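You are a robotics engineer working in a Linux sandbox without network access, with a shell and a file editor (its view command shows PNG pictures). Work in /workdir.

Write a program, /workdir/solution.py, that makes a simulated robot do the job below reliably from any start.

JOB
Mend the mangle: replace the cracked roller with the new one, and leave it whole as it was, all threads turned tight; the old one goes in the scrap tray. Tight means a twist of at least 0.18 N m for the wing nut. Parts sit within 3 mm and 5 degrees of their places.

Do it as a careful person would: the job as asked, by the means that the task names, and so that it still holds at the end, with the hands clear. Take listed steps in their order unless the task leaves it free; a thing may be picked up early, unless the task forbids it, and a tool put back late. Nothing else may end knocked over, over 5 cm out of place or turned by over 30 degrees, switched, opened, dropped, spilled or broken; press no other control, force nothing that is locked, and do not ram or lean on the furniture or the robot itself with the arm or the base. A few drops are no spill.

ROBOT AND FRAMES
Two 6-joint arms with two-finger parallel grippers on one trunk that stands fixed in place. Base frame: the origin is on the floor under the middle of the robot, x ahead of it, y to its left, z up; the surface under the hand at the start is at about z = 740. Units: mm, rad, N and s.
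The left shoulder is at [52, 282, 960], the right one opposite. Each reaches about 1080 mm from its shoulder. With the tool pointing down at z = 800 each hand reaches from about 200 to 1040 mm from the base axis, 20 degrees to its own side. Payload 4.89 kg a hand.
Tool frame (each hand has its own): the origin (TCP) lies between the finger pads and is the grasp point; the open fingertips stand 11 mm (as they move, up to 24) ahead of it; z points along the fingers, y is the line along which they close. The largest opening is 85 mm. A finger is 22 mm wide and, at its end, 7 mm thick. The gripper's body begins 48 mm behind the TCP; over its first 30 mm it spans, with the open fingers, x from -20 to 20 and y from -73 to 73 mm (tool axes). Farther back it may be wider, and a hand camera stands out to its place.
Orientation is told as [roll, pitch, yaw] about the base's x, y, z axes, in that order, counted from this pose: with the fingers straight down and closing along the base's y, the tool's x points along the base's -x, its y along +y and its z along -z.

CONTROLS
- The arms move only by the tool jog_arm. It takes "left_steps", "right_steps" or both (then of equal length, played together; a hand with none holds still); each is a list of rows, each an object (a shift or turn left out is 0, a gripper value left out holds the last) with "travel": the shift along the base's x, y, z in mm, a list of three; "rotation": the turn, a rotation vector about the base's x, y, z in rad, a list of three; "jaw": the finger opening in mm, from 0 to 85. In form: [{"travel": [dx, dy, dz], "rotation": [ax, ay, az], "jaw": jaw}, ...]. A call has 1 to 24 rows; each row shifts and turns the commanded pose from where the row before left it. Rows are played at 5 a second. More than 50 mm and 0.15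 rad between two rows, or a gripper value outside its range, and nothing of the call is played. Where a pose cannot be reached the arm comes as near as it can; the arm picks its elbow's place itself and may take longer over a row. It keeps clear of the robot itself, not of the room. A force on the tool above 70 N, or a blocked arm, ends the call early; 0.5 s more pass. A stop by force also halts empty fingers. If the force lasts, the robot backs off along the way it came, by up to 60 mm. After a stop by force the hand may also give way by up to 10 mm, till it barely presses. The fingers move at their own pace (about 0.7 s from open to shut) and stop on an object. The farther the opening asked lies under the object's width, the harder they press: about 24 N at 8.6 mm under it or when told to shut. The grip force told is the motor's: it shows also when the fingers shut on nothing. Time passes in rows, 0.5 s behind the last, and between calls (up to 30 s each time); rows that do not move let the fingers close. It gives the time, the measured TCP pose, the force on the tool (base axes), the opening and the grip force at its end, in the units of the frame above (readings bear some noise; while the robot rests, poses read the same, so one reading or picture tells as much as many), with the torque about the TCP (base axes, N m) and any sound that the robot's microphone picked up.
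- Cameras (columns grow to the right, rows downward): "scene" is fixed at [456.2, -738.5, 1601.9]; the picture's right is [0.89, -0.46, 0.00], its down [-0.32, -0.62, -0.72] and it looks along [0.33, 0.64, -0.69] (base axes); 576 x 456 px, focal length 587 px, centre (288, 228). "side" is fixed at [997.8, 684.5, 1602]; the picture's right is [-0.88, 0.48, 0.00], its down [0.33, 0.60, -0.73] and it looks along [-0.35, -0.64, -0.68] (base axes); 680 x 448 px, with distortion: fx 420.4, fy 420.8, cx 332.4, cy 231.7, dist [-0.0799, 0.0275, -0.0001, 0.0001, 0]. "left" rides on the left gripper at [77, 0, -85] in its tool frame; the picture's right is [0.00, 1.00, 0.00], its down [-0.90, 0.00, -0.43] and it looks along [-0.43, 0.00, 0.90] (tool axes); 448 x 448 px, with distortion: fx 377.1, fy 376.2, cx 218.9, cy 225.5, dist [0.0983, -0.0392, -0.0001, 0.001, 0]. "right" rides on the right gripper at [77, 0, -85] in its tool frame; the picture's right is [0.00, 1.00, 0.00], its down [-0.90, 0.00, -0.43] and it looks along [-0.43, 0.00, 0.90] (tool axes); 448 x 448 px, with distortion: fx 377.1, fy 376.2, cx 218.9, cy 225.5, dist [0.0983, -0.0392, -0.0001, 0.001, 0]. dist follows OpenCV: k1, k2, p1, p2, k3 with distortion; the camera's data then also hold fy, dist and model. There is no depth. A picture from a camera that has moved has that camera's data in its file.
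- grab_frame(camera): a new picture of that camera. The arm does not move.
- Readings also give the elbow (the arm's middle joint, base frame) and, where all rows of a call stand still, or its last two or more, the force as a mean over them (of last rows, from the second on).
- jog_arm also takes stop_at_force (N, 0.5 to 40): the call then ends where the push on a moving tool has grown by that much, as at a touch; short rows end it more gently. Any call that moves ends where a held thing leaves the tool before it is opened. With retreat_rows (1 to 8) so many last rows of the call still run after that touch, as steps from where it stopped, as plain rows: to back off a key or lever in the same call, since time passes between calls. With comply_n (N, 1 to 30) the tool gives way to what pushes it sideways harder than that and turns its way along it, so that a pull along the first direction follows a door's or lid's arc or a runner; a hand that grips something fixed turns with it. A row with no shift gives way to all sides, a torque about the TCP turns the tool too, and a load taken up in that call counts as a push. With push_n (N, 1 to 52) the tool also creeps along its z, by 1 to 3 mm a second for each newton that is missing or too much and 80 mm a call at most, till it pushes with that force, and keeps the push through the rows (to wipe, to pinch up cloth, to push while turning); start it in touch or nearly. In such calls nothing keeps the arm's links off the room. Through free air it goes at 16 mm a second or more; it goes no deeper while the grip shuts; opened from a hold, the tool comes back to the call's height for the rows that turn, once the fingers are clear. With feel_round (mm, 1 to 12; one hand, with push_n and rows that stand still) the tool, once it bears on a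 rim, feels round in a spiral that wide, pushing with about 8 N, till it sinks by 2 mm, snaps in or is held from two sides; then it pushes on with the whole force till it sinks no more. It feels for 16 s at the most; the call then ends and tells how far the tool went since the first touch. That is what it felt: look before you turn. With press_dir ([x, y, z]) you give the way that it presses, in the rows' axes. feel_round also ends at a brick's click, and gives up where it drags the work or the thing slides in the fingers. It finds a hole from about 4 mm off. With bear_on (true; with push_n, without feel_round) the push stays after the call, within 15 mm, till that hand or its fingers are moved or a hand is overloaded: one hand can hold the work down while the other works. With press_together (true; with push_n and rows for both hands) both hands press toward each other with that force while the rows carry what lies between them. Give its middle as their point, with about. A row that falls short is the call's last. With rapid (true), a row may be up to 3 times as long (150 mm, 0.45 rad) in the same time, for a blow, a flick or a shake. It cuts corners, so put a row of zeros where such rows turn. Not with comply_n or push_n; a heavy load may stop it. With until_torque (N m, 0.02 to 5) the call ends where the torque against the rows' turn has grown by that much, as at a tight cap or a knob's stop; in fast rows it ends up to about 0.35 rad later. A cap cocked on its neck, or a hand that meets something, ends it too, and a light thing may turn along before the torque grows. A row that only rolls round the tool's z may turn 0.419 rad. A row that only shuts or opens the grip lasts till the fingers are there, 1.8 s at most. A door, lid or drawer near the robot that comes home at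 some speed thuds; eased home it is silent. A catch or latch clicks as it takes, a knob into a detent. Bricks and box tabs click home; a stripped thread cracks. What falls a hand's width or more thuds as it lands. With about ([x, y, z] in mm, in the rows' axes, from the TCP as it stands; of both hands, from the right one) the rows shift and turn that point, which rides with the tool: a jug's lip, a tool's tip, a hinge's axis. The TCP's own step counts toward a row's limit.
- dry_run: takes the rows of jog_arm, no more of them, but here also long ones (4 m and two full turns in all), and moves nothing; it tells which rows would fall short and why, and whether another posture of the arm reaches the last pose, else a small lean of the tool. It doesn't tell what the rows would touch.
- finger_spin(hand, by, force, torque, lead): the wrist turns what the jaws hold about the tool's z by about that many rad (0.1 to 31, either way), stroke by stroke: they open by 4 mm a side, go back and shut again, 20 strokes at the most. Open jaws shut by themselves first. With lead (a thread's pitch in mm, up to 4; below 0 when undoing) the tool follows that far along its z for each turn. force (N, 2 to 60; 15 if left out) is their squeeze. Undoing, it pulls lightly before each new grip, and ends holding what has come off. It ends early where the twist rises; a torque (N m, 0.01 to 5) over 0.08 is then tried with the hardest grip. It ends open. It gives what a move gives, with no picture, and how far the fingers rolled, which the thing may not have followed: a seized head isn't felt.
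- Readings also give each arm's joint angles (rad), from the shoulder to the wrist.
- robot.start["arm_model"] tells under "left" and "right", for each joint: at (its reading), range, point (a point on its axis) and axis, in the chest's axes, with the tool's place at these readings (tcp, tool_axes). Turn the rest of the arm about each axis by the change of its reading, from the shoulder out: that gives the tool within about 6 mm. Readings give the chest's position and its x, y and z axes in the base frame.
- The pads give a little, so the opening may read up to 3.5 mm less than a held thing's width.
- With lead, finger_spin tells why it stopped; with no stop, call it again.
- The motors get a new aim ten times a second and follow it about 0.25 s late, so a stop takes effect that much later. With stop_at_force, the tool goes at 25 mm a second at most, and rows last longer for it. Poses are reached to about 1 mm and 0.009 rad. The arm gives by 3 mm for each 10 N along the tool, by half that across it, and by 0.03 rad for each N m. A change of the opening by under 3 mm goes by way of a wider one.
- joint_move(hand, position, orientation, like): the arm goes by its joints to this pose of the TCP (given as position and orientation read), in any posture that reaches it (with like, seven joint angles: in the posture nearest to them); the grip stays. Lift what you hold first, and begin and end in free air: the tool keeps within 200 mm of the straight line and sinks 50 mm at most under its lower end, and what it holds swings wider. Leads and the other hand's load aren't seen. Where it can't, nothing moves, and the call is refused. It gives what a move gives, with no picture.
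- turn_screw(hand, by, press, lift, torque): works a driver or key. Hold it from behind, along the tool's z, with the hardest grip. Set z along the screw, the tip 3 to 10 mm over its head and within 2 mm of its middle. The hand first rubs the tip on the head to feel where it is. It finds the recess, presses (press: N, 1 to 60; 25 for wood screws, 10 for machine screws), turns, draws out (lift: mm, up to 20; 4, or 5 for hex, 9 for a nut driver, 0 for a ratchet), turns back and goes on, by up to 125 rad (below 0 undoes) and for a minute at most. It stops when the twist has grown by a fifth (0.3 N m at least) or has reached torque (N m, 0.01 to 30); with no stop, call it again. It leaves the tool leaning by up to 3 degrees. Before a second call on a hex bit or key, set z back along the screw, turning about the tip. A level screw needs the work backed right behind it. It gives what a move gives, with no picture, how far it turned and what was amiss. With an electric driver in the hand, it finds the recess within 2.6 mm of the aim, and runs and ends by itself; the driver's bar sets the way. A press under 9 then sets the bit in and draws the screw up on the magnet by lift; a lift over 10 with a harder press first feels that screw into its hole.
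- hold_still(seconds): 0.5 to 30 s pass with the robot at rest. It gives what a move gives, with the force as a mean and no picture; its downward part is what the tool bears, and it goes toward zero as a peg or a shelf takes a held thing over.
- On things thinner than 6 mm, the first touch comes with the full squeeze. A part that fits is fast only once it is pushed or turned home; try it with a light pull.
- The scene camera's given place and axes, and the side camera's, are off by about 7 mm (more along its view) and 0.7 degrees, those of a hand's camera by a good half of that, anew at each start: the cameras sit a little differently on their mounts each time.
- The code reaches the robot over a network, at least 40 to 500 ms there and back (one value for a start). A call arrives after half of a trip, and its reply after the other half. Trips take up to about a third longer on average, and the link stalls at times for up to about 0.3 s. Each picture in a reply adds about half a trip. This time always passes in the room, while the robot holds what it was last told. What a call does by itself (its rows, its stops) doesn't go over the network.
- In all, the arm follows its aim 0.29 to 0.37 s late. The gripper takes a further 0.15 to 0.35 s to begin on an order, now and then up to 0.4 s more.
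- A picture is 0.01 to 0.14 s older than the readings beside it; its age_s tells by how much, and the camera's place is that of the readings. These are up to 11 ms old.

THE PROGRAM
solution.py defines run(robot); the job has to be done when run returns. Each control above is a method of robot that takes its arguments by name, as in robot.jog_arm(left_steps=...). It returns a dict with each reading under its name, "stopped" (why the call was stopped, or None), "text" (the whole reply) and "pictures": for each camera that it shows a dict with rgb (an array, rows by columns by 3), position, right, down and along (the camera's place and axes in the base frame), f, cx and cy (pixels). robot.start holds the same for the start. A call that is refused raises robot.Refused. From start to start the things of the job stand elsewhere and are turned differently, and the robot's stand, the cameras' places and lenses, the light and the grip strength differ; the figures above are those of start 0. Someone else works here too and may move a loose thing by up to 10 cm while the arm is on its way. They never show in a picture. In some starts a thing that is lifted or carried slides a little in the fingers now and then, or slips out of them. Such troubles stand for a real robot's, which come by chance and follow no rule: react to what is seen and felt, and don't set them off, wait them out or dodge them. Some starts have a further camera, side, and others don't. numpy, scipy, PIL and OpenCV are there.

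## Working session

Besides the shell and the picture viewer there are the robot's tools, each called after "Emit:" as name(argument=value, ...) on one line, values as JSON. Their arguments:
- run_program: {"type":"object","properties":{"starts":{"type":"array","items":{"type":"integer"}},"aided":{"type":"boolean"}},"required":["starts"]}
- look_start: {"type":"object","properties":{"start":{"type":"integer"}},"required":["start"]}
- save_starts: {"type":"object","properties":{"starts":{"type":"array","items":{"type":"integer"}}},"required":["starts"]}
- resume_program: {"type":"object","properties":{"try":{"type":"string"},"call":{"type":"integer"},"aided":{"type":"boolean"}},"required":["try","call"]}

Start 0 reads:
clock: 0.0
left_position: [608.2, 254.6, 1146.2]
left_orientation: [0.0, 0.0, 0.0]
left_wrist_force: [0.1, -0.1, -0.1]
left_moment: [-0.01, -0.02, 0.0]
left_opening: 85.1
left_grip_force: 0.1
left_joint angles: [0.056, 0.154, 0.0, 1.398, 1.55, 1.571, 0.056]
left_elbow: [123.1, 410.6, 1379.8]
right_position: [491.8, -269.1, 1189.1]
right_orientation: [0.0, 0.0, 0.0]
right_wrist_force: [0.3, 0.5, 0.4]
right_moment: [-0.03, 0.02, 0.03]
right_opening: 85.4
right_grip_force: 0.0
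right_joint angles: [0.038, -0.122, 0.0, 1.566, 1.445, 1.571, 0.038]
right_elbow: [8.5, -415.1, 1384.3]
chest position: [-0.1, -0.0, 960.0]
chest axes: [[1.0, -0.0002, 0.0], [0.0002, 1.0, 0.0], [0.0, 0.0, 1.0]]
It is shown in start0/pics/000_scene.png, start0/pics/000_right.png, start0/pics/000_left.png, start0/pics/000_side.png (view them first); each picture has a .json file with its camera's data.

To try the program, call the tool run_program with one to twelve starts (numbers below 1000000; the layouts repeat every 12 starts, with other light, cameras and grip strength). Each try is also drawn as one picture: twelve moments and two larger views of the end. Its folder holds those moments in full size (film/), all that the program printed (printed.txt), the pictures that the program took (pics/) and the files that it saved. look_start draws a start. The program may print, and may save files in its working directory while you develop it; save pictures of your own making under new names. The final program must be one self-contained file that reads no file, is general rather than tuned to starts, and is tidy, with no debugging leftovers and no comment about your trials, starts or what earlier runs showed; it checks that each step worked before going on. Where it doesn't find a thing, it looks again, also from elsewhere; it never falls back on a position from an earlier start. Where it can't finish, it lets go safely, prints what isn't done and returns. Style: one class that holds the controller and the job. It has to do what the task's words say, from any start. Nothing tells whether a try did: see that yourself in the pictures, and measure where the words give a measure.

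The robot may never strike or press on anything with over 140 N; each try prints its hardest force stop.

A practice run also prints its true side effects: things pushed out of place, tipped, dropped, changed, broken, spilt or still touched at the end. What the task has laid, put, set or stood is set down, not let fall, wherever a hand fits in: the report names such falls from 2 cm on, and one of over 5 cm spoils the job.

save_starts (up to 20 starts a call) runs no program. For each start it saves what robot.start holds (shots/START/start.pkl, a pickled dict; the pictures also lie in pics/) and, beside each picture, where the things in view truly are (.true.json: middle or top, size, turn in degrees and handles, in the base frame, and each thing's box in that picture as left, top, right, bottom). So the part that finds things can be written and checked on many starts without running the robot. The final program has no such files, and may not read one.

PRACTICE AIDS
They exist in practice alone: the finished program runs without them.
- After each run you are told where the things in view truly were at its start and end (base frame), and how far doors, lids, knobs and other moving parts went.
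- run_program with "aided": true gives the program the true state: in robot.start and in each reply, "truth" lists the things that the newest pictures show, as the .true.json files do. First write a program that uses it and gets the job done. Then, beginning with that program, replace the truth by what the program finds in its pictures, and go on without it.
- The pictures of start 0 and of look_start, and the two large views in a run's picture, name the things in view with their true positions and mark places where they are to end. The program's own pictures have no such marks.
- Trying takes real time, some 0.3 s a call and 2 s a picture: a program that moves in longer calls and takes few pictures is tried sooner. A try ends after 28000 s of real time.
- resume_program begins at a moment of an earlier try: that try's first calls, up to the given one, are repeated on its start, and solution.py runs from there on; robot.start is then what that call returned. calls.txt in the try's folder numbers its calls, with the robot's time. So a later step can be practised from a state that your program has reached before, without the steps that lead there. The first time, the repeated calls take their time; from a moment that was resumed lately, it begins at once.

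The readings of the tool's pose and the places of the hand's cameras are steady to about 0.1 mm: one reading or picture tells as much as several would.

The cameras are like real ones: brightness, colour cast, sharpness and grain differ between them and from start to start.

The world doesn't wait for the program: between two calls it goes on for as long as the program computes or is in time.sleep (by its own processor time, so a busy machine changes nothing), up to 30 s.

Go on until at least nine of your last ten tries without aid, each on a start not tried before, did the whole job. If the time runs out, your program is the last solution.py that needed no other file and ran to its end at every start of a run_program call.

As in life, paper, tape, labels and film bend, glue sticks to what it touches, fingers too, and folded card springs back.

```bash
cd /workdir; ls -laR . | head -50; cat start0/pics/*.json
```

```text
.:
total 16
drwxr-xr-x  4 agent agent 4096 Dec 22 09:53 .
drwxr-xr-x 22 root  root  4096 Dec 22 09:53 ..
drwxr-xr-x  2 agent agent 4096 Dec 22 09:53 pics
drwxr-xr-x  3 agent agent 4096 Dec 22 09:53 start0

./pics:
total 8
drwxr-xr-x 2 agent agent 4096 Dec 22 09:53 .
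drwxr-xr-x 4 agent agent 4096 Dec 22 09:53 ..

./start0:
total 12
drwxr-xr-x 3 agent agent 4096 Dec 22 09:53 .
drwxr-xr-x 4 agent agent 4096 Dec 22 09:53 ..
drwxr-xr-x 2 agent agent 4096 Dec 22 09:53 pics

./start0/pics:
total 1260
drwxr-xr-x 2 agent agent   4096 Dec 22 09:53 .
drwxr-xr-x 3 agent agent   4096 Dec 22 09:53 ..
-rw-r--r-- 1 agent agent    271 Jan  1  1970 000_left.json
-rw-r--r-- 1 agent agent 222691 Jan  1  1970 000_left.png
-rw-r--r-- 1 agent agent    272 Jan  1  1970 000_right.json
-rw-r--r-- 1 agent agent 216014 Jan  1  1970 000_right.png
-rw-r--r-- 1 agent agent    197 Jan  1  1970 000_scene.json
-rw-r--r-- 1 agent agent 386308 Jan  1  1970 000_scene.png
-rw-r--r-- 1 agent agent    275 Jan  1  1970 000_side.json
-rw-r--r-- 1 agent agent 430095 Jan  1  1970 000_side.png
{"position": [531.2, 255.7, 1229.7], "right": [0.0007, 1.0, -0.0005], "down": [0.903, -0.0004, 0.4297], "along": [0.4297, -0.0007, -0.903], "f": 377.1, "cx": 218.9, "cy": 225.5, "fy": 376.2, "dist": [0.0983, -0.0392, -0.0001, 0.001, 0], "model": "radial", "age_s": 0.046}{"position": [415.1, -269.0, 1274.2], "right": [0.0008, 1.0, -0.0007], "down": [0.903, -0.0005, 0.4296], "along": [0.4296, -0.0009, -0.903], "f": 377.1, "cx": 218.9, "cy": 225.5, "fy": 376.2, "dist": [0.0983, -0.0392, -0.0001, 0.001, 0], "model": "radial", "age_s": 0.032}{"position": [456.2, -738.5, 1601.9], "right": [0.8864, -0.4629, 0.0], "down": [-0.3214, -0.6155, -0.7196], "along": [0.3331, 0.6379, -0.6943], "f": 586.7, "cx": 288.0, "cy": 228.0, "age_s": 0.025}{"position": [997.8, 684.5, 1602.0], "right": [-0.8751, 0.4839, 0.0], "down": [0.3293, 0.5954, -0.7328], "along": [-0.3546, -0.6413, -0.6804], "f": 420.4, "cx": 332.4, "cy": 231.7, "fy": 420.8, "dist": [-0.0799, 0.0275, -0.0001, 0.0001, 0], "model": "radial", "age_s":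 0.021}
```

View /workdir/start0/pics/000_scene.png

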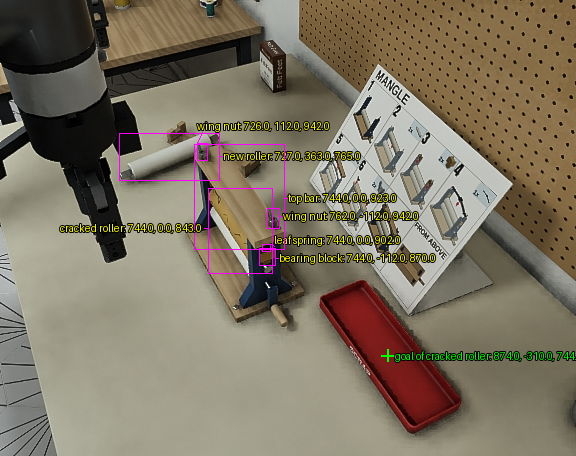

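View /workdir/start0/pics/000_right.png

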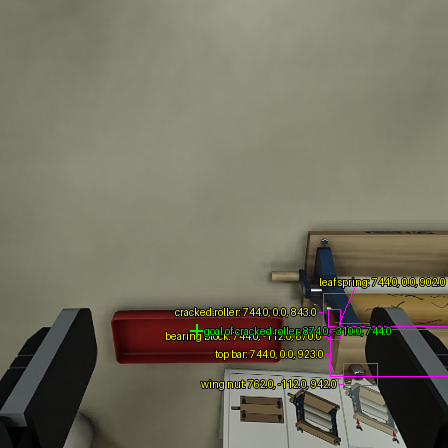

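View /workdir/start0/pics/000_left.png

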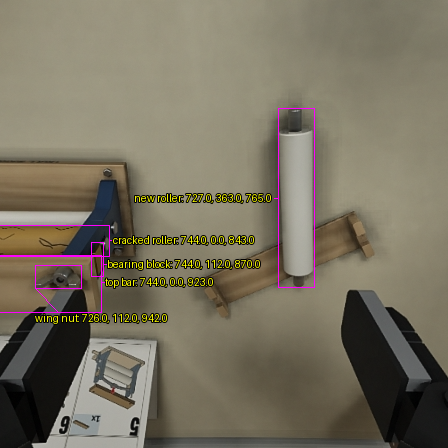

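View /workdir/start0/pics/000_side.png

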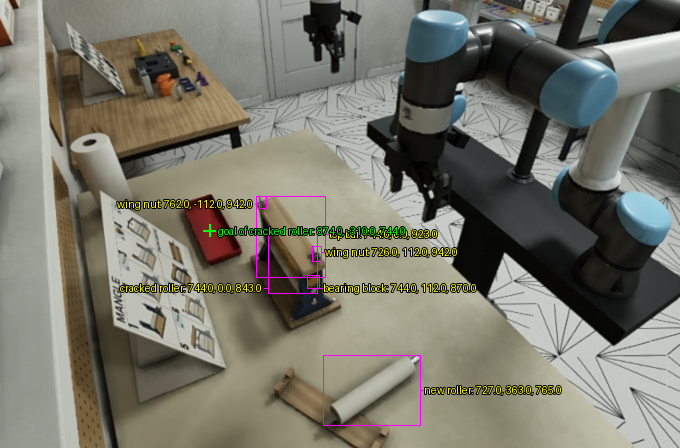

